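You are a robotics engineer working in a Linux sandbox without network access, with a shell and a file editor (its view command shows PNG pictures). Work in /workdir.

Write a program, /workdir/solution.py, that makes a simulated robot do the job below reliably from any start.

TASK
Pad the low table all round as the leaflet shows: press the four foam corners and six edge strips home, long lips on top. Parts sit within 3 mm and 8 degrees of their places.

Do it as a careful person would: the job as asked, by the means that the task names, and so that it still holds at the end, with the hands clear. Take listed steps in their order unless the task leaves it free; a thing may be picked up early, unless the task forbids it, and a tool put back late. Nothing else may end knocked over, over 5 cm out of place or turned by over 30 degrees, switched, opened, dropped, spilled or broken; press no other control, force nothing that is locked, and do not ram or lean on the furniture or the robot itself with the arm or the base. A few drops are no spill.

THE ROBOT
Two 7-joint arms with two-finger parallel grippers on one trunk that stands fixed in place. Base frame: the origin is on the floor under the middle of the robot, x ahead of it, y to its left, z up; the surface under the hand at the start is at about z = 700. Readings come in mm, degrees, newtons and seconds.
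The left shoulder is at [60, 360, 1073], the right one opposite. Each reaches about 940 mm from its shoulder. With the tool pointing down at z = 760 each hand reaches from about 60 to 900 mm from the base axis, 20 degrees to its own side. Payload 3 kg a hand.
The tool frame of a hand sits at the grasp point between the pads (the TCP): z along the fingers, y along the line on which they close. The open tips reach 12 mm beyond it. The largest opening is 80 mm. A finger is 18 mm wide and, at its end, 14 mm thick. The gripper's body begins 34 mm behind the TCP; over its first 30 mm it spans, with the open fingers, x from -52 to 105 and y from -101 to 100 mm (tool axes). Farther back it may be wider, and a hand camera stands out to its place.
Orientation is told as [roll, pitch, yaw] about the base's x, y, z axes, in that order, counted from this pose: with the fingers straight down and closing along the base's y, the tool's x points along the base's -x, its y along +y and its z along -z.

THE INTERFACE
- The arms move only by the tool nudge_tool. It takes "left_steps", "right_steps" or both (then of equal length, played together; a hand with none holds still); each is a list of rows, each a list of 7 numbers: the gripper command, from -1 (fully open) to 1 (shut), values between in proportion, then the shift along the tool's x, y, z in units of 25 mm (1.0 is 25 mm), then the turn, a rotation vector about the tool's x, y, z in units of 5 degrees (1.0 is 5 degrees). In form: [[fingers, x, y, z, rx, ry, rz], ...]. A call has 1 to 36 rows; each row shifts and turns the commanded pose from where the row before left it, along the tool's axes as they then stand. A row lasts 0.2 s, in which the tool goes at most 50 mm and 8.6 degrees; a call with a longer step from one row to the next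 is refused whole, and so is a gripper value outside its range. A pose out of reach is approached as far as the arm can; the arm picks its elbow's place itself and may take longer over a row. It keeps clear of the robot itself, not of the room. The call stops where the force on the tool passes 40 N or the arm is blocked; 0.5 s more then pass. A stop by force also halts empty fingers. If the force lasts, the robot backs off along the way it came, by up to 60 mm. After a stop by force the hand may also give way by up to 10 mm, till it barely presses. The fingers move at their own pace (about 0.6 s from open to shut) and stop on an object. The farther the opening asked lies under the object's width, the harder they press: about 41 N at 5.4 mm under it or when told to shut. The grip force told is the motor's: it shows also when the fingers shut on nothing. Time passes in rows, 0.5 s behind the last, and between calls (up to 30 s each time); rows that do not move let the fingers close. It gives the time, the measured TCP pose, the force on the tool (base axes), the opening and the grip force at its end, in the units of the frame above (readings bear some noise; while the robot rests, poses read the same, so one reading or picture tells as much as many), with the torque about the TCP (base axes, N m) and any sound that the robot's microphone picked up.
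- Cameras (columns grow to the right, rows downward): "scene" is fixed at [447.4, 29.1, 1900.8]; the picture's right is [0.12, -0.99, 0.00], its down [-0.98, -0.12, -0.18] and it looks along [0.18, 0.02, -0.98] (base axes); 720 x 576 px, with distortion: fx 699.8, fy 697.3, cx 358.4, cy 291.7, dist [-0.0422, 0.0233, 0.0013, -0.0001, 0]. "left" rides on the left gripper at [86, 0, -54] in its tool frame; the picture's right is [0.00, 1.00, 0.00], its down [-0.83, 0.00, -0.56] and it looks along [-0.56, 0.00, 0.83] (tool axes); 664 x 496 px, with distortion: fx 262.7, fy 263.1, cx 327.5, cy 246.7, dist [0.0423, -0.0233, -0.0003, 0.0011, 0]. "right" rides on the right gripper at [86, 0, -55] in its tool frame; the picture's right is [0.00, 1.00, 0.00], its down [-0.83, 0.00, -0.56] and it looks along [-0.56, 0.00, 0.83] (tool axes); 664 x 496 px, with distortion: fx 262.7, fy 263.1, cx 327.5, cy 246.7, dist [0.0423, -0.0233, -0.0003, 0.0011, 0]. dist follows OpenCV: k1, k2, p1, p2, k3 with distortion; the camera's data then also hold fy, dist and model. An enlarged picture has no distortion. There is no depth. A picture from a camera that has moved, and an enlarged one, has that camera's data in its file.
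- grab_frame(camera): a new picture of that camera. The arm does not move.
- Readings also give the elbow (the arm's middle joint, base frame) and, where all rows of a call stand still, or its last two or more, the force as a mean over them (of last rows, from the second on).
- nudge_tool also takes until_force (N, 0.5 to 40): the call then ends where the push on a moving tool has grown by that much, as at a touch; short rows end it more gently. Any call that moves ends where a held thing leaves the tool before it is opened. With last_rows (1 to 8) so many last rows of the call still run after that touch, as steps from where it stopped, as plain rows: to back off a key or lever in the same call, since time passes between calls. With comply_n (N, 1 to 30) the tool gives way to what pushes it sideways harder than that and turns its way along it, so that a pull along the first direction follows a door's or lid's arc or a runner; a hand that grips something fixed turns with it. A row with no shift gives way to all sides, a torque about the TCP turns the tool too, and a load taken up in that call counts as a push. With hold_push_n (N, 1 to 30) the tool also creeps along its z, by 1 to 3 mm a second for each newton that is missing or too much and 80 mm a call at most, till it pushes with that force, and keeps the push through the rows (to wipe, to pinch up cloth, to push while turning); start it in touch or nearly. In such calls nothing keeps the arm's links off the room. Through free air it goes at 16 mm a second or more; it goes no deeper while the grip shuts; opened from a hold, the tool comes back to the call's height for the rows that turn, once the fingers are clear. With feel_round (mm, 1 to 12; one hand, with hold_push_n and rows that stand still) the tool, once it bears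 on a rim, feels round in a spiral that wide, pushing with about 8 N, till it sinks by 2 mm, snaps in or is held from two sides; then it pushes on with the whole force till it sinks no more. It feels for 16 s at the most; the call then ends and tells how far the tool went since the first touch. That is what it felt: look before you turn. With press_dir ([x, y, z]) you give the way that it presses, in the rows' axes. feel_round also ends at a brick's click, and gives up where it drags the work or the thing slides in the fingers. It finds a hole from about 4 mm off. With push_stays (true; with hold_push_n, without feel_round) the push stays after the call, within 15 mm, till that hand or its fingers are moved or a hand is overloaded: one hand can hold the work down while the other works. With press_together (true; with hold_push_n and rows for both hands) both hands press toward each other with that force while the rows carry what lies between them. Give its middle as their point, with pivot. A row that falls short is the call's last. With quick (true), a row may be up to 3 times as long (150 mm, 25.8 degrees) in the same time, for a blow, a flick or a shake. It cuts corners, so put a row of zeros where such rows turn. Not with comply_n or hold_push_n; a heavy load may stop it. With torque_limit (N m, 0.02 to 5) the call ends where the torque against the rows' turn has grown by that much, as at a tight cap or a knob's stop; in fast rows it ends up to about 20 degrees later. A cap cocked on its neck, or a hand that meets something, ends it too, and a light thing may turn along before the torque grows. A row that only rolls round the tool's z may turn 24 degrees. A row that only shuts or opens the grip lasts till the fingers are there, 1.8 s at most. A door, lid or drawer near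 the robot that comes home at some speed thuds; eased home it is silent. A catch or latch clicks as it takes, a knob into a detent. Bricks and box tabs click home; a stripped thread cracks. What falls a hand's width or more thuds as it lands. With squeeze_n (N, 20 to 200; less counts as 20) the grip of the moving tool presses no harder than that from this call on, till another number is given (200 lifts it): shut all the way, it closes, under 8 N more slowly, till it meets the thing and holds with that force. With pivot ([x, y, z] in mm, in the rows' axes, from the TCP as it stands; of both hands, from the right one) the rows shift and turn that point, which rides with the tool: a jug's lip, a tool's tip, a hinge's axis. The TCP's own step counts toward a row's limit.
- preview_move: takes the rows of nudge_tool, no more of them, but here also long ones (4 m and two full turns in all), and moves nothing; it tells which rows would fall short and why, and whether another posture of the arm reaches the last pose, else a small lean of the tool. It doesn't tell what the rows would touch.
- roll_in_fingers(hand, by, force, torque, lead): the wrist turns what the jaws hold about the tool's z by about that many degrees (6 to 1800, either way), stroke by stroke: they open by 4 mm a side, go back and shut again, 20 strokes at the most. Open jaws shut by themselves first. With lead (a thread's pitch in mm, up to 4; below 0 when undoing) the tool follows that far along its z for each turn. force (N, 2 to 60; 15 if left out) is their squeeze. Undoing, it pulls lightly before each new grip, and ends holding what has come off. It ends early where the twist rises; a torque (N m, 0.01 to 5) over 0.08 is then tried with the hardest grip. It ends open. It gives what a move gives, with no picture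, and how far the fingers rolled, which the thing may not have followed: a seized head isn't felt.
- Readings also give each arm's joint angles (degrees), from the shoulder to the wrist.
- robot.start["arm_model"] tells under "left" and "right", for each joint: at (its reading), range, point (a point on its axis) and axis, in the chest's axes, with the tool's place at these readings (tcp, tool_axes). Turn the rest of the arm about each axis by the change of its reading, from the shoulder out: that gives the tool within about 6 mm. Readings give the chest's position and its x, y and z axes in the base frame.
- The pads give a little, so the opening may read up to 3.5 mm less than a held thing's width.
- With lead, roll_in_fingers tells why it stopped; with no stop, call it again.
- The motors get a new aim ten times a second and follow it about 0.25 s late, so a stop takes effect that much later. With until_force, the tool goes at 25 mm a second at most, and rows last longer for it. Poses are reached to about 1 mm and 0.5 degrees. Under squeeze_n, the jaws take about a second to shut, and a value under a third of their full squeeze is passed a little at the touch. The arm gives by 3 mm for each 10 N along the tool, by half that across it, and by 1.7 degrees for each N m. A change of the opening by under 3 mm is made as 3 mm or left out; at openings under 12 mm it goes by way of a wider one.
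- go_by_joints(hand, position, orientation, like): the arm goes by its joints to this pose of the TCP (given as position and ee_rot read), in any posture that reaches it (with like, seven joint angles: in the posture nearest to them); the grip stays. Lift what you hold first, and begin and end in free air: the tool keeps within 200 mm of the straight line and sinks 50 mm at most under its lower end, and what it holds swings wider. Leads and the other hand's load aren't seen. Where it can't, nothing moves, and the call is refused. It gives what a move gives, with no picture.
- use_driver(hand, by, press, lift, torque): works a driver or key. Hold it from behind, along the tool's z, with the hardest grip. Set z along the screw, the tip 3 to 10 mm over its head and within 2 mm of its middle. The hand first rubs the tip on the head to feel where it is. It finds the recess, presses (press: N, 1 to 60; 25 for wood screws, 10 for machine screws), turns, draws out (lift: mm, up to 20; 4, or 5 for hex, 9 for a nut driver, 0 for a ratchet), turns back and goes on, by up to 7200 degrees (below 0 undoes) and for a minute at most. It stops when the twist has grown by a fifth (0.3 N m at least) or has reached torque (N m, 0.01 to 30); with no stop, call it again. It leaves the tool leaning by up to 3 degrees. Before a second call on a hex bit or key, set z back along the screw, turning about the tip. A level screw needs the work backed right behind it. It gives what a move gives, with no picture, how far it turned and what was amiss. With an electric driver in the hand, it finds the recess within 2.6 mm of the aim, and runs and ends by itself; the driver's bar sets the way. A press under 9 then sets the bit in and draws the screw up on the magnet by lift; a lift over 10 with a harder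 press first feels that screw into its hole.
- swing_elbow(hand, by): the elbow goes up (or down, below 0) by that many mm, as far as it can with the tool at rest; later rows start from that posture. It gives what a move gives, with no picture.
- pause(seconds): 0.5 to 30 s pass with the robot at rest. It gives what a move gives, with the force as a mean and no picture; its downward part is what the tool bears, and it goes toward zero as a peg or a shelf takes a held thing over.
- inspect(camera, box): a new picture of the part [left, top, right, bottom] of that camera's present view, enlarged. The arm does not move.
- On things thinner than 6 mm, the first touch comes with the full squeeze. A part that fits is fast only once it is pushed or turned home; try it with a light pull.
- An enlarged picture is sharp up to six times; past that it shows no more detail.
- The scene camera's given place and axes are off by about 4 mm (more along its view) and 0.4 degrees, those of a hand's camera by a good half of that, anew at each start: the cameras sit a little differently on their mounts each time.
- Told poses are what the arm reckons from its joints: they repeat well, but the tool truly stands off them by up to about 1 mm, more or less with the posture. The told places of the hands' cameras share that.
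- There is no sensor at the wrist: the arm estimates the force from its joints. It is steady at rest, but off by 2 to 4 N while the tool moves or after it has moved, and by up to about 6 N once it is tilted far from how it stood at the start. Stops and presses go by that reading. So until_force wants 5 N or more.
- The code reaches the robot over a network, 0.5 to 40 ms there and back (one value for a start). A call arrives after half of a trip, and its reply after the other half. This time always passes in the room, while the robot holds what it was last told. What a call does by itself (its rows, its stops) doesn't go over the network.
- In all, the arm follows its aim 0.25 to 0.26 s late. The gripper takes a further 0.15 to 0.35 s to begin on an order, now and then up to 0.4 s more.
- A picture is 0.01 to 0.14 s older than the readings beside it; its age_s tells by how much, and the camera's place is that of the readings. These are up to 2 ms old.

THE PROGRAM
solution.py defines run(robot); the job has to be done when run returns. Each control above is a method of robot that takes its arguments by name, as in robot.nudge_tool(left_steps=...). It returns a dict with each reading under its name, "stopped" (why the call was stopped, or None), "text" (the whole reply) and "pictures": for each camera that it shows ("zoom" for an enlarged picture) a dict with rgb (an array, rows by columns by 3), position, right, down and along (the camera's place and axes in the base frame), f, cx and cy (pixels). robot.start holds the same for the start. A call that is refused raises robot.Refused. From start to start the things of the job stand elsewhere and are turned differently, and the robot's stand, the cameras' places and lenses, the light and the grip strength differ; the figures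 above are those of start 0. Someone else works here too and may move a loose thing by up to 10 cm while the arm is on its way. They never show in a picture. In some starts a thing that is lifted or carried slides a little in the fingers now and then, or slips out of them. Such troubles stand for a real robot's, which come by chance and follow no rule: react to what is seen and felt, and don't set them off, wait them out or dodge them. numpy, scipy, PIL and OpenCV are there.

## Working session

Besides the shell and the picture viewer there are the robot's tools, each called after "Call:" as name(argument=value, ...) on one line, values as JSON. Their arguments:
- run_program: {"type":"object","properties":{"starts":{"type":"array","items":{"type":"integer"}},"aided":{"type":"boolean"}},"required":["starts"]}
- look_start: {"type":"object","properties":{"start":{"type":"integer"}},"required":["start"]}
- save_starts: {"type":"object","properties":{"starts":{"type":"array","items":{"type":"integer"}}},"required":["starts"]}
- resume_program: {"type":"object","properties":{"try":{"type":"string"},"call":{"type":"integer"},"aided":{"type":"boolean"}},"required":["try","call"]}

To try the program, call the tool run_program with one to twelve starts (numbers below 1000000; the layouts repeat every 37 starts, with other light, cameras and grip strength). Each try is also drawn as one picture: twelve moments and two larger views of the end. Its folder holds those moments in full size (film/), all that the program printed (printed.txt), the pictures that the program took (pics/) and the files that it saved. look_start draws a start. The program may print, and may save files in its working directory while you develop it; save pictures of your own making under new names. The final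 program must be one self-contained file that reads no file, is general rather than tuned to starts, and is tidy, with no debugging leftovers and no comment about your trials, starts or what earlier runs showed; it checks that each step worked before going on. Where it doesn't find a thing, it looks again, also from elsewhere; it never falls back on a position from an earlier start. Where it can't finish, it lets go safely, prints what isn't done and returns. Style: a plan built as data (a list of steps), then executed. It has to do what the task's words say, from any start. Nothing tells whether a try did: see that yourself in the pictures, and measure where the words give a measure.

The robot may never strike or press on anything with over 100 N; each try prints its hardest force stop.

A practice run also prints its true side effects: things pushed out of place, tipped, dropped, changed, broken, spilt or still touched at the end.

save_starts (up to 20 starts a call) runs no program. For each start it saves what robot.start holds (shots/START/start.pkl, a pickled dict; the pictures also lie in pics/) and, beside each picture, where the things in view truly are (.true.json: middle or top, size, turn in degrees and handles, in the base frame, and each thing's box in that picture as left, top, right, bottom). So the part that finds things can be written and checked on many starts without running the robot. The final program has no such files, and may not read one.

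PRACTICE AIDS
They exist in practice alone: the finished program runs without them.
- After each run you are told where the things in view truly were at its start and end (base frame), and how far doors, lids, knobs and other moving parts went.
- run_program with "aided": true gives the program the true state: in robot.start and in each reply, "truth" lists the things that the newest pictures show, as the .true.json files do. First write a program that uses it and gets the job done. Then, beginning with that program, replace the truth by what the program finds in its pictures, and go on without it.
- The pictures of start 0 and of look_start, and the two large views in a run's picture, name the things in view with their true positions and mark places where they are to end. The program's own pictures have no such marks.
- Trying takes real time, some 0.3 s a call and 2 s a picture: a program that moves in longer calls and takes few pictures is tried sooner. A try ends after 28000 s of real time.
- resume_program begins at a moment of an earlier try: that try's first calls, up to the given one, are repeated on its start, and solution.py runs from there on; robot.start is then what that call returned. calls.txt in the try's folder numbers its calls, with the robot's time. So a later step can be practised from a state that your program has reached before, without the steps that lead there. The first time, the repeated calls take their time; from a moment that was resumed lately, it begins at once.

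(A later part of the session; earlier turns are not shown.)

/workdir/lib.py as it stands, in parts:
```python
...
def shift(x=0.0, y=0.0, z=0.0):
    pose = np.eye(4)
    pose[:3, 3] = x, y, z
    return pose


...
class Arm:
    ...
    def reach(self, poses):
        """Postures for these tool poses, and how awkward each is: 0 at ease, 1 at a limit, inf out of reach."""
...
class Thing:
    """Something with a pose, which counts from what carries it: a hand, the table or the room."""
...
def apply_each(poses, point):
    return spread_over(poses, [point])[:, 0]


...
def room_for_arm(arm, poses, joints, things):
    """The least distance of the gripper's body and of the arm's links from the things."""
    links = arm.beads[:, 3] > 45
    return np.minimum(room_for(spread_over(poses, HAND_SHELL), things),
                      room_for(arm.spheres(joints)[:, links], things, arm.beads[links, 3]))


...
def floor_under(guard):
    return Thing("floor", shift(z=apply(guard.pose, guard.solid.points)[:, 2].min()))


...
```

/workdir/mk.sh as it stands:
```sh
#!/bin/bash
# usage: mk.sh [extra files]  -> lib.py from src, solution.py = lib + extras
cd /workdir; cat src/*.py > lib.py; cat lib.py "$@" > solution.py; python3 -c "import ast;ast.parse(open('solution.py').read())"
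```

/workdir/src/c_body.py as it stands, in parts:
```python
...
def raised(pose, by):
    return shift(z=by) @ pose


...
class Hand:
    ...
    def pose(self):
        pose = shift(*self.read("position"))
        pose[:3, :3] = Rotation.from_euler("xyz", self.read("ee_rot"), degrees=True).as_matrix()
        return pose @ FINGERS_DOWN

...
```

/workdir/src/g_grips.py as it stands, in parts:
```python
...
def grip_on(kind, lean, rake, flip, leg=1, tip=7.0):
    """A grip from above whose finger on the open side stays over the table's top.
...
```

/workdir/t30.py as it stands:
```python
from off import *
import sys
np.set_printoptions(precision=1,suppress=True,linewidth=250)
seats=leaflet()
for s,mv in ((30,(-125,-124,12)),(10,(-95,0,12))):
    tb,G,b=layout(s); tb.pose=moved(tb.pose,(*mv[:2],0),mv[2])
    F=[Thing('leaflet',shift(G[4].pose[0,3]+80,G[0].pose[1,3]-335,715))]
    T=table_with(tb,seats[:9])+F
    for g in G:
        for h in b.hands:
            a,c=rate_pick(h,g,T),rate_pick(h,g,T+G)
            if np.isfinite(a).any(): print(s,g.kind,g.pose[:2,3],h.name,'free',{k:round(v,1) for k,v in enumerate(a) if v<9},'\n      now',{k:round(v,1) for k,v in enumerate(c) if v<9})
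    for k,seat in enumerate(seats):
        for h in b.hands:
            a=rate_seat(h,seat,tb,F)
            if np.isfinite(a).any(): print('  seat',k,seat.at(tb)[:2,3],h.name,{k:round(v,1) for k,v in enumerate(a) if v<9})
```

```bash
cd /workdir; ./mk.sh hook.py; python3 t30.py; cat dev.py
```

```text
30 strip [711. 515.] left free {0: np.float64(2.1), 1: np.float64(1.2), 2: np.float64(1.0), 3: np.float64(1.0), 4: np.float64(1.8), 5: np.float64(1.8), 6: np.float64(2.5), 7: np.float64(2.5), 8: np.float64(1.3), 9: np.float64(0.4), 10: np.float64(0.1), 11: np.float64(0.1), 12: np.float64(0.9), 13: np.float64(0.9), 14: np.float64(1.6), 15: np.float64(1.6), 17: np.float64(1.1), 18: np.float64(0.9), 19: np.float64(0.9), 20: np.float64(1.6), 21: np.float64(1.7), 22: np.float64(3.0), 23: np.float64(3.0)} 
      now {0: np.float64(3.2), 2: np.float64(2.1), 3: np.float64(2.1), 5: np.float64(2.9)}
30 strip [ 711. -155.] left free {1: np.float64(1.5), 3: np.float64(1.9), 6: np.float64(3.7), 11: np.float64(0.6), 19: np.float64(1.2)} 
      now {1: np.float64(2.3), 3: np.float64(2.5)}
30 strip [ 711. -155.] right free {0: np.float64(1.2), 2: np.float64(1.0), 4: np.float64(1.8), 5: np.float64(1.8), 6: np.float64(2.5), 7: np.float64(2.5), 8: np.float64(0.4), 10: np.float64(0.1), 12: np.float64(0.9), 13: np.float64(0.9), 14: np.float64(1.6), 15: np.float64(1.6), 16: np.float64(1.2), 18: np.float64(0.8), 20: np.float64(1.6), 21: np.float64(1.8), 22: np.float64(3.0), 23: np.float64(3.1)} 
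      now {0: np.float64(2.4), 2: np.float64(1.6), 4: np.float64(2.5), 5: np.float64(2.9)}
30 strip [783. 515.] left free {0: np.float64(1.9), 1: np.float64(1.2), 2: np.float64(1.0), 3: np.float64(1.0), 4: np.float64(1.8), 5: np.float64(1.8), 6: np.float64(2.5), 7: np.float64(2.5), 8: np.float64(1.1), 9: np.float64(0.4), 10: np.float64(0.1), 11: np.float64(0.1), 12: np.float64(0.9), 13: np.float64(0.9), 14: np.float64(1.6), 15: np.float64(1.6), 16: np.float64(1.7), 17: np.float64(1.1), 18: np.float64(0.8), 19: np.float64(0.8), 20: np.float64(1.6), 21: np.float64(1.6), 22: np.float64(3.0), 23: np.float64(3.0)} 
      now {0: np.float64(2.3), 1: np.float64(1.7), 2: np.float64(1.1), 3: np.float64(1.1), 4: np.float64(2.2), 5: np.float64(2.2), 10: np.float64(1.3), 11: np.float64(1.3)}
30 strip [ 783. -155.] right free {0: np.float64(1.2), 2: np.float64(1.0), 3: np.float64(1.9), 4: np.float64(1.8), 5: np.float64(1.8), 6: np.float64(2.6), 7: np.float64(2.5), 8: np.float64(0.4), 10: np.float64(0.1), 12: np.float64(0.9), 13: np.float64(0.9), 14: np.float64(1.6), 15: np.float64(1.6), 16: np.float64(1.1), 18: np.float64(0.8), 20: np.float64(1.6), 21: np.float64(1.6), 22: np.float64(3.0), 23: np.float64(3.0)} 
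      now {0: np.float64(1.7), 2: np.float64(1.1), 3: np.float64(2.0), 4: np.float64(2.2), 5: np.float64(2.2), 10: np.float64(1.3)}
30 strip [855. 515.] left free {0: np.float64(1.6), 1: np.float64(1.6), 2: np.float64(1.2), 3: np.float64(1.2), 4: np.float64(2.1), 5: np.float64(1.9), 8: np.float64(0.9), 9: np.float64(0.6), 10: np.float64(0.2), 11: np.float64(0.2), 12: np.float64(1.1), 13: np.float64(0.9), 14: np.float64(2.2), 15: np.float64(1.8), 16: np.float64(1.8), 17: np.float64(1.2), 18: np.float64(0.8), 19: np.float64(0.8), 20: np.float64(1.7), 21: np.float64(1.6), 22: np.float64(3.3), 23: np.float64(3.1)} 
      now {0: np.float64(2.0), 1: np.float64(2.0), 2: np.float64(1.3), 3: np.float64(1.3), 4: np.float64(2.5), 5: np.float64(2.3), 10: np.float64(1.4), 11: np.float64(1.4)}
30 strip [ 855. -155.] right free {0: np.float64(1.5), 2: np.float64(1.3), 3: np.float64(1.8), 4: np.float64(2.5), 5: np.float64(2.0), 7: np.float64(2.8), 8: np.float64(0.5), 10: np.float64(0.3), 11: np.float64(1.0), 12: np.float64(1.3), 13: np.float64(1.0), 15: np.float64(1.8), 16: np.float64(1.1), 18: np.float64(0.9), 20: np.float64(1.8), 21: np.float64(1.6), 22: np.float64(3.8), 23: np.float64(3.1)} 
      now {0: np.float64(1.9), 2: np.float64(1.5), 3: np.float64(1.9), 4: np.float64(2.9), 5: np.float64(2.4), 10: np.float64(1.5), 11: np.float64(2.2)}
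30 corner [617. 455.] left free {0: np.float64(0.6), 1: np.float64(1.6), 2: np.float64(1.9), 3: np.float64(0.6), 4: np.float64(0.5), 5: np.float64(1.5), 6: np.float64(1.5), 7: np.float64(0.5), 8: np.float64(0.8), 9: np.float64(1.8), 10: np.float64(1.8), 11: np.float64(0.8), 14: np.float64(2.5), 15: np.float64(1.5), 16: np.float64(0.3), 17: np.float64(1.3), 18: np.float64(1.5), 19: np.float64(0.3), 20: np.float64(0.2), 21: np.float64(1.2), 22: np.float64(1.2), 23: np.float64(0.2), 24: np.float64(0.4), 25: np.float64(1.5), 26: np.float64(1.4), 27: np.float64(0.4), 30: np.float64(2.2), 31: np.float64(1.2)} 
      now {0: np.float64(1.2), 1: np.float64(1.8), 2: np.float64(2.1), 3: np.float64(0.6), 4: np.float64(0.9), 5: np.float64(1.5), 6: np.float64(1.9), 7: np.float64(0.5), 8: np.float64(0.9), 9: np.float64(1.8), 10: np.float64(2.5), 11: np.float64(0.8), 15: np.float64(1.5), 17: np.float64(1.6), 19: np.float64(0.3), 21: np.float64(1.2), 23: np.float64(0.2), 25: np.float64(1.5), 27: np.float64(0.4), 31: np.float64(1.2)}
30 corner [617. 549.] left free {0: np.float64(0.6), 1: np.float64(1.7), 2: np.float64(1.7), 3: np.float64(0.6), 4: np.float64(0.5), 5: np.float64(1.6), 6: np.float64(1.5), 7: np.float64(0.5), 8: np.float64(0.8), 9: np.float64(2.0), 10: np.float64(1.8), 11: np.float64(0.8), 12: np.float64(1.5), 13: np.float64(3.4), 14: np.float64(2.5), 15: np.float64(1.5), 16: np.float64(0.3), 17: np.float64(1.3), 18: np.float64(1.3), 19: np.float64(0.3), 20: np.float64(0.2), 21: np.float64(1.2), 22: np.float64(1.2), 23: np.float64(0.2), 24: np.float64(0.4), 25: np.float64(1.5), 26: np.float64(1.4), 27: np.float64(0.4), 28: np.float64(1.2), 30: np.float64(2.2), 31: np.float64(1.2)} 
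      now {0: np.float64(1.2), 1: np.float64(2.0), 2: np.float64(2.2), 3: np.float64(1.2), 4: np.float64(0.9), 5: np.float64(1.9), 6: np.float64(1.9), 7: np.float64(0.9), 8: np.float64(1.5), 9: np.float64(2.8), 10: np.float64(2.5), 11: np.float64(1.1), 15: np.float64(1.7)}
30 corner [ 617. -106.] left free {0: np.float64(0.6), 1: np.float64(2.1), 3: np.float64(0.6), 4: np.float64(0.6), 5: np.float64(1.6), 7: np.float64(0.6), 8: np.float64(1.7), 9: np.float64(1.8), 14: np.float64(3.1), 16: np.float64(0.4), 17: np.float64(2.1), 19: np.float64(0.3), 20: np.float64(0.4), 21: np.float64(1.4), 23: np.float64(0.4), 25: np.float64(1.4), 30: np.float64(2.5)} 
      now {0: np.float64(1.2), 1: np.float64(2.4), 3: np.float64(1.2), 4: np.float64(1.0), 5: np.float64(2.0), 7: np.float64(1.0), 8: np.float64(2.4), 9: np.float64(2.5)}
30 corner [ 617. -106.] right free {1: np.float64(1.6), 2: np.float64(1.6), 3: np.float64(0.6), 4: np.float64(1.4), 5: np.float64(1.5), 6: np.float64(1.5), 7: np.float64(0.5), 8: np.float64(0.9), 9: np.float64(1.8), 10: np.float64(1.8), 11: np.float64(0.8), 12: np.float64(1.5), 14: np.float64(2.5), 15: np.float64(1.5), 17: np.float64(1.4), 18: np.float64(1.3), 19: np.float64(0.3), 20: np.float64(0.9), 21: np.float64(1.3), 22: np.float64(1.2), 23: np.float64(0.2), 24: np.float64(0.5), 25: np.float64(1.4), 26: np.float64(1.4), 27: np.float64(0.4), 28: np.float64(1.2), 30: np.float64(2.2), 31: np.float64(1.2)} 
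      now {1: np.float64(1.9), 2: np.float64(2.2), 3: np.float64(1.2), 4: np.float64(1.6), 5: np.float64(1.9), 6: np.float64(1.9), 7: np.float64(0.9), 8: np.float64(1.6), 9: np.float64(2.5), 10: np.float64(2.5), 11: np.float64(1.0), 15: np.float64(1.7)}
30 corner [ 617. -204.] left free {9: np.float64(2.5), 13: np.float64(2.7), 29: np.float64(2.5)} 
      now {9: np.float64(2.5), 13: np.float64(2.7), 29: np.float64(2.5)}
30 corner [ 617. -204.] right free {0: np.float64(1.6), 1: np.float64(1.8), 2: np.float64(1.6), 3: np.float64(0.6), 4: np.float64(1.0), 5: np.float64(1.8), 6: np.float64(1.5), 7: np.float64(0.5), 8: np.float64(0.8), 9: np.float64(2.0), 10: np.float64(1.8), 11: np.float64(0.8), 12: np.float64(1.5), 13: np.float64(3.5), 14: np.float64(2.5), 15: np.float64(1.5), 16: np.float64(1.1), 17: np.float64(1.7), 18: np.float64(1.3), 19: np.float64(0.3), 20: np.float64(0.5), 21: np.float64(1.8), 22: np.float64(1.2), 23: np.float64(0.2), 24: np.float64(0.4), 25: np.float64(2.2), 26: np.float64(1.4), 27: np.float64(0.4), 28: np.float64(1.2), 30: np.float64(2.2), 31: np.float64(1.2)} 
      now {0: np.float64(2.1), 1: np.float64(1.9), 2: np.float64(2.0), 3: np.float64(0.6), 4: np.float64(1.3), 5: np.float64(1.8), 6: np.float64(1.9), 7: np.float64(0.5), 8: np.float64(1.0), 9: np.float64(2.0), 10: np.float64(2.5), 11: np.float64(0.8), 12: np.float64(2.1), 13: np.float64(3.5), 15: np.float64(1.5), 17: np.float64(2.1), 19: np.float64(0.3), 21: np.float64(1.8), 23: np.float64(0.2), 25: np.float64(2.2), 27: np.float64(0.4), 31: np.float64(1.2)}
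  seat 0 [343.9 204.5] left {13: np.float64(1.3), 14: np.float64(1.4), 29: np.float64(1.3), 30: np.float64(1.4)}
  seat 1 [694.7 285.5] left {0: np.float64(0.0), 1: np.float64(0.0), 2: np.float64(0.0), 4: np.float64(0.0), 5: np.float64(0.0), 6: np.float64(0.0), 7: np.float64(0.7), 8: np.float64(0.0), 9: np.float64(0.0), 10: np.float64(0.0), 11: np.float64(0.2), 12: np.float64(0.2), 13: np.float64(0.0), 14: np.float64(0.1), 15: np.float64(0.0), 16: np.float64(0.0), 17: np.float64(0.0), 18: np.float64(0.1), 19: np.float64(1.0), 20: np.float64(0.0), 21: np.float64(0.0), 22: np.float64(0.1), 23: np.float64(0.6), 24: np.float64(0.0), 25: np.float64(0.0), 26: np.float64(0.2), 27: np.float64(0.2), 28: np.float64(0.1), 29: np.float64(0.0), 30: np.float64(0.2), 31: np.float64(0.0)}
  seat 2 [449.1 238.5] left {1: np.float64(0.2), 2: np.float64(0.6), 3: np.float64(0.6), 4: np.float64(0.2), 6: np.float64(0.0), 9: np.float64(0.6), 10: np.float64(0.6), 12: np.float64(0.2), 14: np.float64(0.0), 18: np.float64(0.6), 20: np.float64(0.2), 22: np.float64(0.0)}
  seat 3 [585.3 269.9] left {2: np.float64(0.0), 3: np.float64(0.3), 4: np.float64(0.0), 6: np.float64(0.0), 10: np.float64(0.0), 11: np.float64(0.8), 12: np.float64(0.0), 14: np.float64(0.0), 18: np.float64(0.0), 20: np.float64(0.0), 22: np.float64(0.1)}
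  seat 4 [393.3  -9.5] right {0: np.float64(0.0), 1: np.float64(0.4), 2: np.float64(0.4), 4: np.float64(0.2), 5: np.float64(0.2), 6: np.float64(0.2), 8: np.float64(0.5), 9: np.float64(0.0), 10: np.float64(0.0), 11: np.float64(0.4), 12: np.float64(0.9), 13: np.float64(0.0), 14: np.float64(0.0), 15: np.float64(0.3), 16: np.float64(0.0), 17: np.float64(0.5), 18: np.float64(0.4), 20: np.float64(0.2), 21: np.float64(0.3), 22: np.float64(0.2), 24: np.float64(0.9), 25: np.float64(0.1), 26: np.float64(0.0), 27: np.float64(0.5), 29: np.float64(0.0), 30: np.float64(0.0), 31: np.float64(0.3)}
  seat 5 [744.1  71.5] right {3: np.float64(1.5), 9: np.float64(1.2), 13: np.float64(1.0), 19: np.float64(1.4), 25: np.float64(1.2), 29: np.float64(1.0)}
  seat 6 [359.4  95.4] right {2: np.float64(0.0), 4: np.float64(0.9), 6: np.float64(2.0), 10: np.float64(0.0), 12: np.float64(0.3), 14: np.float64(0.9), 18: np.float64(0.0), 20: np.float64(0.0), 22: np.float64(0.6)}
  seat 7 [728.6 180.6] left {2: np.float64(0.5), 5: np.float64(0.7), 7: np.float64(0.3), 13: np.float64(0.9), 15: np.float64(0.4), 23: np.float64(0.6)}
  seat 8 [502.7   6.1] right {0: np.float64(0.3), 2: np.float64(0.3), 3: np.float64(0.2), 4: np.float64(0.6), 5: np.float64(0.2), 6: np.float64(0.7), 7: np.float64(0.2), 8: np.float64(0.4), 10: np.float64(0.7), 11: np.float64(0.2), 13: np.float64(0.2), 15: np.float64(0.2), 16: np.float64(0.9), 19: np.float64(0.2), 21: np.float64(0.2), 23: np.float64(0.2)}
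  seat 9 [638.9  37.5] right {2: np.float64(0.1), 3: np.float64(0.0), 4: np.float64(0.1), 5: np.float64(0.0), 6: np.float64(0.1), 7: np.float64(0.6), 10: np.float64(0.2), 11: np.float64(0.0), 12: np.float64(0.5), 13: np.float64(0.0), 14: np.float64(0.5), 15: np.float64(0.5), 18: np.float64(0.5), 19: np.float64(0.0), 21: np.float64(0.0), 23: np.float64(0.4)}
10 strip [761. 515.] left free {0: np.float64(2.0), 1: np.float64(1.2), 2: np.float64(1.0), 3: np.float64(1.0), 4: np.float64(1.8), 5: np.float64(1.8), 6: np.float64(2.5), 7: np.float64(2.5), 8: np.float64(1.1), 9: np.float64(0.4), 10: np.float64(0.1), 11: np.float64(0.1), 12: np.float64(0.9), 13: np.float64(0.9), 14: np.float64(1.6), 15: np.float64(1.6), 16: np.float64(1.5), 17: np.float64(1.1), 18: np.float64(0.8), 19: np.float64(0.8), 20: np.float64(1.6), 21: np.float64(1.6), 22: np.float64(3.0), 23: np.float64(3.0)} 
      now {0: np.float64(3.1), 2: np.float64(2.1), 3: np.float64(2.1), 5: np.float64(2.9)}
10 strip [ 761. -155.] left free {14: np.float64(2.6), 17: np.float64(1.9), 22: np.float64(3.6)} 
      now {}
10 strip [ 761. -155.] right free {0: np.float64(1.2), 2: np.float64(1.0), 3: np.float64(2.0), 4: np.float64(1.8), 5: np.float64(1.8), 6: np.float64(2.5), 7: np.float64(2.5), 8: np.float64(0.4), 10: np.float64(0.1), 12: np.float64(0.9), 13: np.float64(0.9), 14: np.float64(1.6), 15: np.float64(1.6), 16: np.float64(1.1), 18: np.float64(0.8), 20: np.float64(1.6), 21: np.float64(1.6), 22: np.float64(3.0), 23: np.float64(3.0)} 
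      now {0: np.float64(2.4), 2: np.float64(1.6), 3: np.float64(2.4), 4: np.float64(2.5), 5: np.float64(2.9)}
10 strip [833. 515.] left free {0: np.float64(1.7), 1: np.float64(1.4), 2: np.float64(1.0), 3: np.float64(1.0), 4: np.float64(1.9), 5: np.float64(1.8), 6: np.float64(2.9), 7: np.float64(2.6), 8: np.float64(1.0), 9: np.float64(0.4), 10: np.float64(0.1), 11: np.float64(0.1), 12: np.float64(0.9), 13: np.float64(0.9), 14: np.float64(1.8), 15: np.float64(1.6), 16: np.float64(1.8), 17: np.float64(1.1), 18: np.float64(0.8), 19: np.float64(0.8), 20: np.float64(1.6), 21: np.float64(1.6), 22: np.float64(3.1), 23: np.float64(3.0)} 
      now {0: np.float64(2.1), 1: np.float64(1.8), 2: np.float64(1.2), 3: np.float64(1.2), 4: np.float64(2.3), 5: np.float64(2.2), 10: np.float64(1.3), 11: np.float64(1.3)}
10 strip [ 833. -155.] right free {0: np.float64(1.3), 2: np.float64(1.1), 3: np.float64(1.8), 4: np.float64(2.0), 5: np.float64(1.8), 6: np.float64(3.4), 7: np.float64(2.6), 8: np.float64(0.4), 10: np.float64(0.1), 11: np.float64(1.0), 12: np.float64(1.0), 13: np.float64(0.9), 14: np.float64(2.1), 15: np.float64(1.7), 16: np.float64(1.1), 18: np.float64(0.8), 20: np.float64(1.6), 21: np.float64(1.6), 22: np.float64(3.3), 23: np.float64(3.0)} 
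      now {0: np.float64(1.7), 2: np.float64(1.2), 3: np.float64(1.9), 4: np.float64(2.4), 5: np.float64(2.2), 10: np.float64(1.3), 11: np.float64(2.2)}
10 strip [905. 515.] left free {16: np.float64(1.7), 18: np.float64(1.5), 19: np.float64(1.5), 21: np.float64(2.2), 23: np.float64(3.8)} 
      now {}
10 corner [667. 455.] left free {0: np.float64(0.6), 1: np.float64(1.6), 2: np.float64(1.8), 3: np.float64(0.6), 4: np.float64(0.5), 5: np.float64(1.5), 6: np.float64(1.5), 7: np.float64(0.5), 8: np.float64(0.8), 9: np.float64(1.8), 10: np.float64(1.8), 11: np.float64(0.8), 14: np.float64(2.5), 15: np.float64(1.5), 16: np.float64(0.3), 17: np.float64(1.3), 18: np.float64(1.4), 19: np.float64(0.3), 20: np.float64(0.2), 21: np.float64(1.2), 22: np.float64(1.2), 23: np.float64(0.2), 24: np.float64(0.4), 25: np.float64(1.4), 26: np.float64(1.4), 27: np.float64(0.4), 30: np.float64(2.2), 31: np.float64(1.2)} 
      now {0: np.float64(1.2), 1: np.float64(1.8), 2: np.float64(2.0), 3: np.float64(0.6), 4: np.float64(0.9), 5: np.float64(1.5), 6: np.float64(1.9), 7: np.float64(0.5), 8: np.float64(0.9), 9: np.float64(1.8), 10: np.float64(2.5), 11: np.float64(0.8), 15: np.float64(1.5), 17: np.float64(1.6), 19: np.float64(0.3), 21: np.float64(1.2), 23: np.float64(0.2), 25: np.float64(1.4), 27: np.float64(0.4), 31: np.float64(1.2)}
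10 corner [667. 549.] left free {0: np.float64(0.6), 1: np.float64(1.8), 2: np.float64(1.6), 3: np.float64(0.6), 4: np.float64(0.5), 5: np.float64(1.6), 6: np.float64(1.5), 7: np.float64(0.5), 8: np.float64(0.8), 9: np.float64(1.9), 10: np.float64(1.8), 11: np.float64(0.8), 12: np.float64(1.5), 13: np.float64(3.1), 14: np.float64(2.5), 15: np.float64(1.6), 16: np.float64(0.3), 17: np.float64(1.3), 18: np.float64(1.3), 19: np.float64(0.3), 20: np.float64(0.2), 21: np.float64(1.2), 22: np.float64(1.2), 23: np.float64(0.2), 24: np.float64(0.4), 25: np.float64(1.4), 26: np.float64(1.4), 27: np.float64(0.4), 28: np.float64(1.2), 29: np.float64(2.9), 30: np.float64(2.2), 31: np.float64(1.2)} 
      now {0: np.float64(1.2), 1: np.float64(2.0), 2: np.float64(2.2), 3: np.float64(1.2), 4: np.float64(0.9), 5: np.float64(1.9), 6: np.float64(1.9), 7: np.float64(0.9), 8: np.float64(1.5), 9: np.float64(2.7), 10: np.float64(2.5), 11: np.float64(1.1), 15: np.float64(1.8)}
10 corner [ 667. -106.] left free {0: np.float64(1.0), 3: np.float64(0.8), 5: np.float64(2.4), 7: np.float64(1.4), 9: np.float64(1.9), 13: np.float64(2.5), 14: np.float64(3.5), 16: np.float64(1.0), 19: np.float64(0.6), 25: np.float64(1.6), 29: np.float64(2.2)} 
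      now {0: np.float64(1.6), 3: np.float64(1.4), 5: np.float64(2.8), 7: np.float64(1.8), 9: np.float64(2.6)}
10 corner [ 667. -106.] right free {1: np.float64(1.6), 2: np.float64(1.6), 3: np.float64(0.6), 4: np.float64(1.3), 5: np.float64(1.5), 6: np.float64(1.5), 7: np.float64(0.5), 8: np.float64(1.0), 9: np.float64(1.8), 10: np.float64(1.8), 11: np.float64(0.8), 12: np.float64(1.5), 13: np.float64(2.9), 14: np.float64(3.3), 15: np.float64(1.7), 17: np.float64(1.3), 18: np.float64(1.3), 19: np.float64(0.3), 20: np.float64(0.8), 21: np.float64(1.3), 22: np.float64(1.2), 23: np.float64(0.2), 24: np.float64(0.5), 25: np.float64(1.4), 26: np.float64(1.4), 27: np.float64(0.4), 28: np.float64(1.2), 29: np.float64(2.7), 31: np.float64(1.3)} 
      now {1: np.float64(1.9), 2: np.float64(2.2), 3: np.float64(1.2), 4: np.float64(1.6), 5: np.float64(1.9), 6: np.float64(1.9), 7: np.float64(0.9), 8: np.float64(1.6), 9: np.float64(2.5), 10: np.float64(2.5), 11: np.float64(1.0), 15: np.float64(1.9)}
10 corner [ 667. -204.] right free {0: np.float64(1.5), 1: np.float64(1.7), 2: np.float64(1.6), 3: np.float64(0.6), 4: np.float64(0.9), 5: np.float64(1.7), 6: np.float64(1.5), 7: np.float64(0.5), 8: np.float64(0.8), 9: np.float64(1.9), 10: np.float64(1.8), 11: np.float64(0.8), 12: np.float64(1.5), 13: np.float64(3.1), 14: np.float64(2.5), 15: np.float64(1.5), 16: np.float64(1.1), 17: np.float64(1.6), 18: np.float64(1.3), 19: np.float64(0.3), 20: np.float64(0.5), 21: np.float64(1.6), 22: np.float64(1.2), 23: np.float64(0.2), 24: np.float64(0.4), 25: np.float64(2.0), 26: np.float64(1.4), 27: np.float64(0.4), 28: np.float64(1.2), 29: np.float64(2.9), 30: np.float64(2.2), 31: np.float64(1.2)} 
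      now {0: np.float64(2.0), 1: np.float64(1.9), 2: np.float64(2.0), 3: np.float64(0.6), 4: np.float64(1.2), 5: np.float64(1.7), 6: np.float64(1.9), 7: np.float64(0.5), 8: np.float64(1.0), 9: np.float64(1.9), 10: np.float64(2.5), 11: np.float64(0.8), 12: np.float64(2.1), 13: np.float64(3.1), 15: np.float64(1.5), 17: np.float64(2.0), 19: np.float64(0.3), 21: np.float64(1.6), 23: np.float64(0.2), 25: np.float64(2.0), 27: np.float64(0.4), 29: np.float64(2.9), 31: np.float64(1.2)}
  seat 0 [742.3  56. ] right {3: np.float64(0.7), 9: np.float64(0.6), 12: np.float64(1.4), 13: np.float64(0.5), 19: np.float64(0.7), 21: np.float64(1.3), 23: np.float64(1.3), 25: np.float64(0.6), 29: np.float64(0.5)}
  seat 1 [383.1  30.9] right {0: np.float64(0.0), 1: np.float64(0.2), 2: np.float64(0.2), 4: np.float64(0.1), 5: np.float64(0.1), 6: np.float64(0.1), 8: np.float64(0.3), 9: np.float64(0.0), 10: np.float64(0.0), 12: np.float64(0.4), 13: np.float64(0.0), 14: np.float64(0.0), 16: np.float64(0.0), 17: np.float64(0.3), 18: np.float64(0.3), 19: np.float64(0.7), 20: np.float64(0.1), 21: np.float64(0.1), 22: np.float64(0.1), 24: np.float64(0.4), 25: np.float64(0.0), 26: np.float64(0.0), 28: np.float64(0.9), 29: np.float64(0.0), 30: np.float64(0.0)}
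  seat 2 [633.   38.9] right {1: np.float64(0.0), 2: np.float64(0.0), 3: np.float64(0.0), 4: np.float64(0.0), 5: np.float64(0.0), 6: np.float64(0.1), 7: np.float64(0.2), 9: np.float64(0.1), 10: np.float64(0.0), 11: np.float64(0.0), 12: np.float64(0.1), 13: np.float64(0.0), 14: np.float64(0.2), 15: np.float64(0.2), 17: np.float64(0.3), 18: np.float64(0.3), 19: np.float64(0.0), 20: np.float64(0.8), 21: np.float64(0.0), 22: np.float64(0.4), 23: np.float64(0.2)}
  seat 3 [493.6  29.2] right {2: np.float64(0.1), 3: np.float64(0.1), 4: np.float64(0.1), 5: np.float64(0.1), 6: np.float64(0.6), 7: np.float64(0.1), 10: np.float64(0.2), 11: np.float64(0.1), 12: np.float64(0.4), 13: np.float64(0.1), 14: np.float64(0.9), 15: np.float64(0.1), 18: np.float64(0.8), 19: np.float64(0.1), 20: np.float64(0.6), 21: np.float64(0.1), 23: np.float64(0.2)}
  seat 4 [726.9 275.1] left {0: np.float64(0.0), 1: np.float64(0.0), 2: np.float64(0.1), 3: np.float64(0.7), 4: np.float64(0.0), 5: np.float64(0.0), 6: np.float64(0.1), 7: np.float64(0.3), 8: np.float64(0.1), 9: np.float64(0.0), 10: np.float64(0.2), 11: np.float64(0.0), 13: np.float64(0.0), 14: np.float64(0.2), 15: np.float64(0.0), 16: np.float64(0.0), 17: np.float64(0.0), 18: np.float64(0.2), 19: np.float64(0.6), 20: np.float64(0.0), 21: np.float64(0.0), 22: np.float64(0.3), 23: np.float64(0.3), 24: np.float64(0.1), 25: np.float64(0.1), 26: np.float64(0.5), 27: np.float64(0.1), 29: np.float64(0.1), 30: np.float64(0.8), 31: np.float64(0.0)}
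  seat 5 [367.7 250. ] left {13: np.float64(1.0), 29: np.float64(1.0)}
  seat 6 [744.  166.2] left {5: np.float64(1.2), 7: np.float64(0.6), 15: np.float64(1.0)}
  seat 7 [366.  139.8] right {2: np.float64(1.1), 3: np.float64(1.5), 5: np.float64(0.9), 7: np.float64(0.7), 10: np.float64(0.7), 11: np.float64(0.8), 12: np.float64(2.0), 13: np.float64(0.2), 18: np.float64(0.2), 19: np.float64(0.2), 20: np.float64(1.3), 21: np.float64(0.0)}
  seat 8 [616.4 276.8] left {0: np.float64(0.0), 2: np.float64(0.0), 3: np.float64(0.7), 4: np.float64(0.0), 6: np.float64(0.0), 8: np.float64(0.1), 10: np.float64(0.0), 12: np.float64(0.0), 14: np.float64(0.0), 16: np.float64(0.3), 18: np.float64(0.0), 20: np.float64(0.0), 22: np.float64(0.1)}
  seat 9 [477.  267.1] left {2: np.float64(0.3), 4: np.float64(0.0), 6: np.float64(0.0), 10: np.float64(0.3), 12: np.float64(0.0), 14: np.float64(0.0), 18: np.float64(0.2), 20: np.float64(0.0), 22: np.float64(0.1)}


# ---- dev helpers
import pickle
np.set_printoptions(precision=1, suppress=True, linewidth=200)
LOG = None
def log(*a):
    global LOG
    LOG = LOG or open('log.txt', 'w')
    print(*[np.round(x, 2) if isinstance(x, (float, np.floating)) else x for x in a], file=LOG, flush=True)
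def near(truth, name, p):
    c = [t for t in truth if name in t['name']]
    return min(c, key=lambda t: np.linalg.norm(np.array(t['centre'][:len(p)]) - p)) if c else None
def brief(t): return None if t is None else (t['centre'], t.get('yaw'), t.get('tilt'))
def true_part(t):
    a = t['yaw'] + 90 if 'corner' in t['name'] else (t['yaw'] + 180) % 180 - 90
    return shift(*t['centre']) @ turn('z', a)
def true_table(t): return shift(*t['centre']) @ turn('z', t['yaw']) @ shift(z=67.2)
def xgrasp(kind, tau, flip, w, h, leg=1):
    G = turn('y', -tau) @ turn('z', -90 * flip) @ FINGERS_DOWN
    c = turn('y', -tau)[:3, 0]; z = G[:3, 2]
    mid = np.array([0, 0, 5.]); k = (h - (mid[2] + w / 2 * c[2])) / z[2]
    G = shift(*(mid + (k - 12) * z)) @ G
    if kind == 'strip': return G
    return shift(-37.7) @ turn('z', 45 * leg) @ shift(33, -20 * leg) @ G
SHOTS = []
def shot(b, hand, tag, **more):
    pic = b.call('grab_frame', camera=hand.name if hasattr(hand, 'name') else hand)['pictures']
    r = b.reading
    SHOTS.append(dict(tag=tag, cam=list(pic)[0], reading={k: v for k, v in r.items() if k != 'pictures'}, **more))
    pickle.dump(SHOTS, open('shots.pkl', 'wb'))
    return list(pic.values())[0]
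def stop(b): return (b.reading['stopped'] or '')[:60], b.sounds[-2:]
def xtravel(hand, goal, cruise=980, other=None):
    for way in routes(hand, goal, cruise):
        J = follow(hand.arm, way, hand.joints)
        if J is None: continue
        o = hand.body.other(hand)
        if room_between(hand.arm, J, o.arm, o.joints).min() < 12: continue
        if not hand.body.play({hand: way}): raise Trouble(hand.body.reading['stopped'])
        return
    raise Trouble('no route')
def xhome(hand):
    xtravel(hand, shift(480, 420 * hand.arm.side, 1080) @ turn('z', -65 * hand.arm.side) @ FINGERS_DOWN)
def xhold(holder, pusher, T, seat, poses):
    J, c = pusher.arm.reach(poses)
    cand = []
    for x in (-120, -80, -40, 0, 40, 80, 120):
        for yaw in range(0, 360, 30):
            for lean in (0, 12, 24):
                p = apply(T, (x, 0, 5.8))
                cand.append((shift(*p) @ turn('z', yaw) @ turn('y', lean) @ FINGERS_DOWN @ shift(z=-12), abs(np.cross(p - seat[:3, 3], seat[:3, 0])[2]), lean))
    H, ch = holder.arm.reach([c[0] for c in cand])
    room = room_between(holder.arm, H, pusher.arm, J)
    cost = ch + np.array([(c[1] / 40) ** 2 + (c[2] / 30) ** 2 for c in cand]) + (np.maximum(60 - room, 0) / 30) ** 2
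    k = np.argmin(cost); log('hold', apply(inverse(T), cand[k][0][:3, 3]), 'off', cand[k][1], 'lean', cand[k][2], 'room', room[k])
    return cand[k][0]
def xpress(holder, H, force=28):
    holder.asked = 0
    xtravel(holder, raised(H, 40)); holder.go(raised(H, 12)); f0 = holder.force
    holder.go(raised(H, -20), step=5, until_force=8)
    for _ in range(4):
        missing = force - (holder.force - f0)[2]
        if missing < 3: break
        holder.go(raised(holder.pose, -missing * 0.25), step=3)
    log('held', holder.force - f0, holder.pose[:3, 3], H[:3, 3])
def xrel(b, kind, seat_in_table):
    tb = near(b.reading['truth'], 'table', [600, 0]); T = true_table(tb); S = T @ seat_in_table
    t = near(b.reading['truth'], kind, S[:3, 3])
    return apply(inverse(S), t['centre']), t['yaw'], t['tilt'], 'T', brief(tb)
def zoom(b, hand, P, half=60):
    cam = hand.pose @ shift(86, 0, -54) @ turn('y', -34) @ turn('z', 90)
    q = apply(inverse(cam), P); u, v = 329 + 262 * q[0] / q[2], 247 + 262 * q[1] / q[2]
    u = np.clip(u, half, 664 - half); v = np.clip(v, half * .75, 496 - half * .75)
    b.call('inspect', camera=hand.name, box=[int(u - half), int(v - half * .75), int(u + half), int(v + half * .75)])

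ARM_MODEL = {'left': {'at': [6.41, -5.38, 4.72, 115.33, 0.48, 70.02, 10.96], 'range': [[-164.0, 164.0], [-99.0, 99.0], [-164.0, 164.0], [6.0, 174.0], [-164.0, 164.0], [-33.0, 179.0], [-209.0, 119.0]], 'point': [[60.0, 360.0, 0.0], [60.0, 360.0, 0.0], [30.6, 363.3, 314.6], [111.2, 347.4, 322.3], [493.0, 272.9, 268.7], [493.0, 272.9, 268.7], [579.4, 256.1, 161.7]], 'axis': [[0.0, 0.0, -1.0], [0.1116, 0.9938, 0.0], [0.0931, -0.0105, -0.9956], [0.1927, 0.9812, 0.0077], [-0.9227, 0.1785, 0.3416], [0.1899, 0.9818, -0.0002], [0.0, 0.0002, 1.0]], 'slides': [0.0, 0.0, 0.0, 0.0, 0.0, 0.0, 0.0], 'tcp': [579.4, 256.1, 61.7], 'tool_axes': [[-1.0, -0.0002, 0.0], [-0.0002, 1.0, -0.0002], [0.0, -0.0002, -1.0]]}, 'right': {'at': [1.54, -5.35, 2.44, 117.15, 0.15, 68.14, 3.88], 'range': [[-164.0, 164.0], [-99.0, 99.0], [-164.0, 164.0], [6.0, 174.0], [-164.0, 164.0], [-33.0, 179.0], [-209.0, 119.0]], 'point': [[60.0, -360.0, 0.0], [60.0, -360.0, 0.0], [30.5, -360.8, 314.6], [112.5, -355.1, 322.3], [498.8, -328.6, 256.3], [498.8, -328.6, 256.3], [586.7, -322.7, 149.4]], 'axis': [[0.0, 0.0, 1.0], [-0.0268, 0.9996, 0.0], [-0.0932, -0.0025, 0.9956], [-0.0692, 0.9976, -0.004], [0.9264, 0.0627, -0.3714], [-0.0682, 0.9977, -0.0016], [0.0011, -0.0015, -1.0]], 'slides': [0.0, 0.0, 0.0, 0.0, 0.0, 0.0, 0.0], 'tcp': [586.8, -322.9, 49.4], 'tool_axes': [[-1.0, -0.0005, -0.0011], [-0.0005, 1.0, -0.0015], [0.0011, -0.0015, -1.0]]}}
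def looking(eye, yaw, pitch):
    return shift(*eye) @ turn('z', yaw) @ turn('y', pitch) @ FINGERS_DOWN @ shift(-86, 0, 54)
```

```bash
cd /workdir; cat > t31.py <<'E'
from off import *
tb,G,b=layout(10)
F=[Thing('leaflet',shift(G[4].pose[0,3]+80,G[0].pose[1,3]-335,715))]
for g,h in ((G[5],b.hands[1]),(G[4],b.hands[0])):
  for lean in (20,26,32):
    for rake,flip in ((0,1),(0,-1),(15,1),(15,-1)):
        gr=grip_on('strip',lean,rake,flip,tip=6.3)
        P=[raised(g.pose@gr.pose,z) for z in (0,45,135)]
        J,c=h.arm.reach(P)
        print(h.name,lean,rake,flip,np.degrees(J[:,3]),c,room_for_arm(h.arm,P,J,F+[floor_under(g)]),np.linalg.norm(apply_each(P,(0,0,-207))-h.arm.points[0],axis=1))
E
python3 t31.py; python3 - <<'E'
import sys; sys.path.insert(0,'/workdir')
import os; os.chdir('/workdir')
from off import *
print([(s,int(layout(s)[1][0].pose[0,3]),int(layout(s)[1][0].pose[1,3])) for s in range(37)])
E
```

```text
right 20 0 1 [37.8 22.9 39.3] [inf inf 0.9] [26.4 71.4 84.4] [808.7 802.5 797.5]
right 20 0 -1 [37.8 22.8 39.4] [inf inf 0.9] [26.4 71.4 80.9] [808.7 802.5 797.5]
right 20 15 1 [36.4 36.2 37.3] [inf inf inf] [23.8 62.1 65.8] [826.4 820.  814.6]
right 20 15 -1 [29.8 36.  48.2] [inf inf 0.6] [23.8 68.8 92.6] [799.4 792.8 787.2]
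right 26 0 1 [24.6 43.5 53.5] [inf 0.8 0.4] [13. 58. 86.] [791.3 784.3 778. ]
right 26 0 -1 [24.6 43.7 53.6] [inf 1.  0.9] [13.  58.  85.1] [791.3 784.3 778. ]
right 26 15 1 [38.4 22.7 40.1] [inf inf 0.9] [10.5 55.5 69.3] [809.8 802.7 796. ]
right 26 15 -1 [37.9 49.2 58.1] [inf 0.5 0.3] [10.5 55.5 99.3] [782.2 774.9 767.9]
right 32 0 1 [41.2 51.7 60.8] [0.9 0.5 0.2] [-0.3 44.7 89.1] [775.9 768.  760. ]
right 32 0 -1 [41.7 52.1 61.1] [inf inf inf] [-0.3 44.7 89. ] [775.9 768.  760. ]
right 32 15 1 [23.  39.7 51.6] [inf 0.9 0.5] [-2.8 42.2 73.9] [795.1 787.2 778.9]
right 32 15 -1 [46.2 55.2 64.1] [0.6 0.3 0.1] [ -2.8  42.2 105.7] [767.  758.7 750.1]
left 20 0 1 [24.1 42.  50.8] [inf 0.8 0.5] [26.4 71.4 80.9] [797.4 791.  786. ]
left 20 0 -1 [24.2 42.1 50.9] [inf 0.8 0.5] [26.4 71.4 84.4] [797.4 791.  786. ]
left 20 15 1 [37.3 22.1 38.2] [inf inf  1.] [23.8 68.8 92.6] [812.  805.5 800. ]
left 20 15 -1 [34.9 46.7 54.6] [inf 0.6 0.4] [23.8 62.1 65.8] [791.3 784.6 778.9]
left 26 0 1 [44.7 53.2 60.6] [0.7 0.4 0.2] [13.  58.  85.1] [779.7 772.6 766.2]
left 26 0 -1 [44.8 53.2 60.6] [0.7 0.4 0.2] [13. 58. 86.] [779.7 772.6 766.2]
left 26 15 1 [26.8 43.5 52.7] [inf 0.8 0.4] [10.5 55.5 99.3] [795.1 787.9 781. ]
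left 26 15 -1 [47.7 55.5 62.9] [0.6 0.3 0.2] [10.5 55.5 69.3] [773.9 766.5 759.5]
left 32 0 1 [51.5 59.  66.8] [0.5 0.2 0.1] [-0.3 44.7 89. ] [764.  756.  747.9]
left 32 0 -1 [51.6 59.1 66.8] [0.5 0.2 0.1] [-0.3 44.7 89.1] [764.  756.  747.9]
left 32 15 1 [42.5 51.6 60. ] [0.8 0.5 0.2] [ -2.8  42.2 105.7] [780.1 772.  763.6]
left 32 15 -1 [53.  60.3 68.2] [0.4 0.2 0.1] [-2.8 42.2 73.9] [758.6 750.2 741.5]
[(0, 711, 415), (1, 661, 365), (2, 661, 365), (3, 761, 365), (4, 661, 365), (5, 661, 415), (6, 661, 315), (7, 711, 315), (8, 711, 315), (9, 661, 365), (10, 761, 515), (11, 661, 365), (12, 661, 465), (13, 661, 365), (14, 711, 315), (15, 711, 315), (16, 661, 415), (17, 761, 465), (18, 661, 415), (19, 661, 365), (20, 761, 365), (21, 711, 315), (22, 661, 365), (23, 661, 365), (24, 711, 315), (25, 711, 415), (26, 661, 415), (27, 711, 465), (28, 711, 415), (29, 661, 465), (30, 711, 515), (31, 711, 465), (32, 711, 515), (33, 661, 315), (34, 661, 415), (35, 711, 415), (36, 711, 415)]
```

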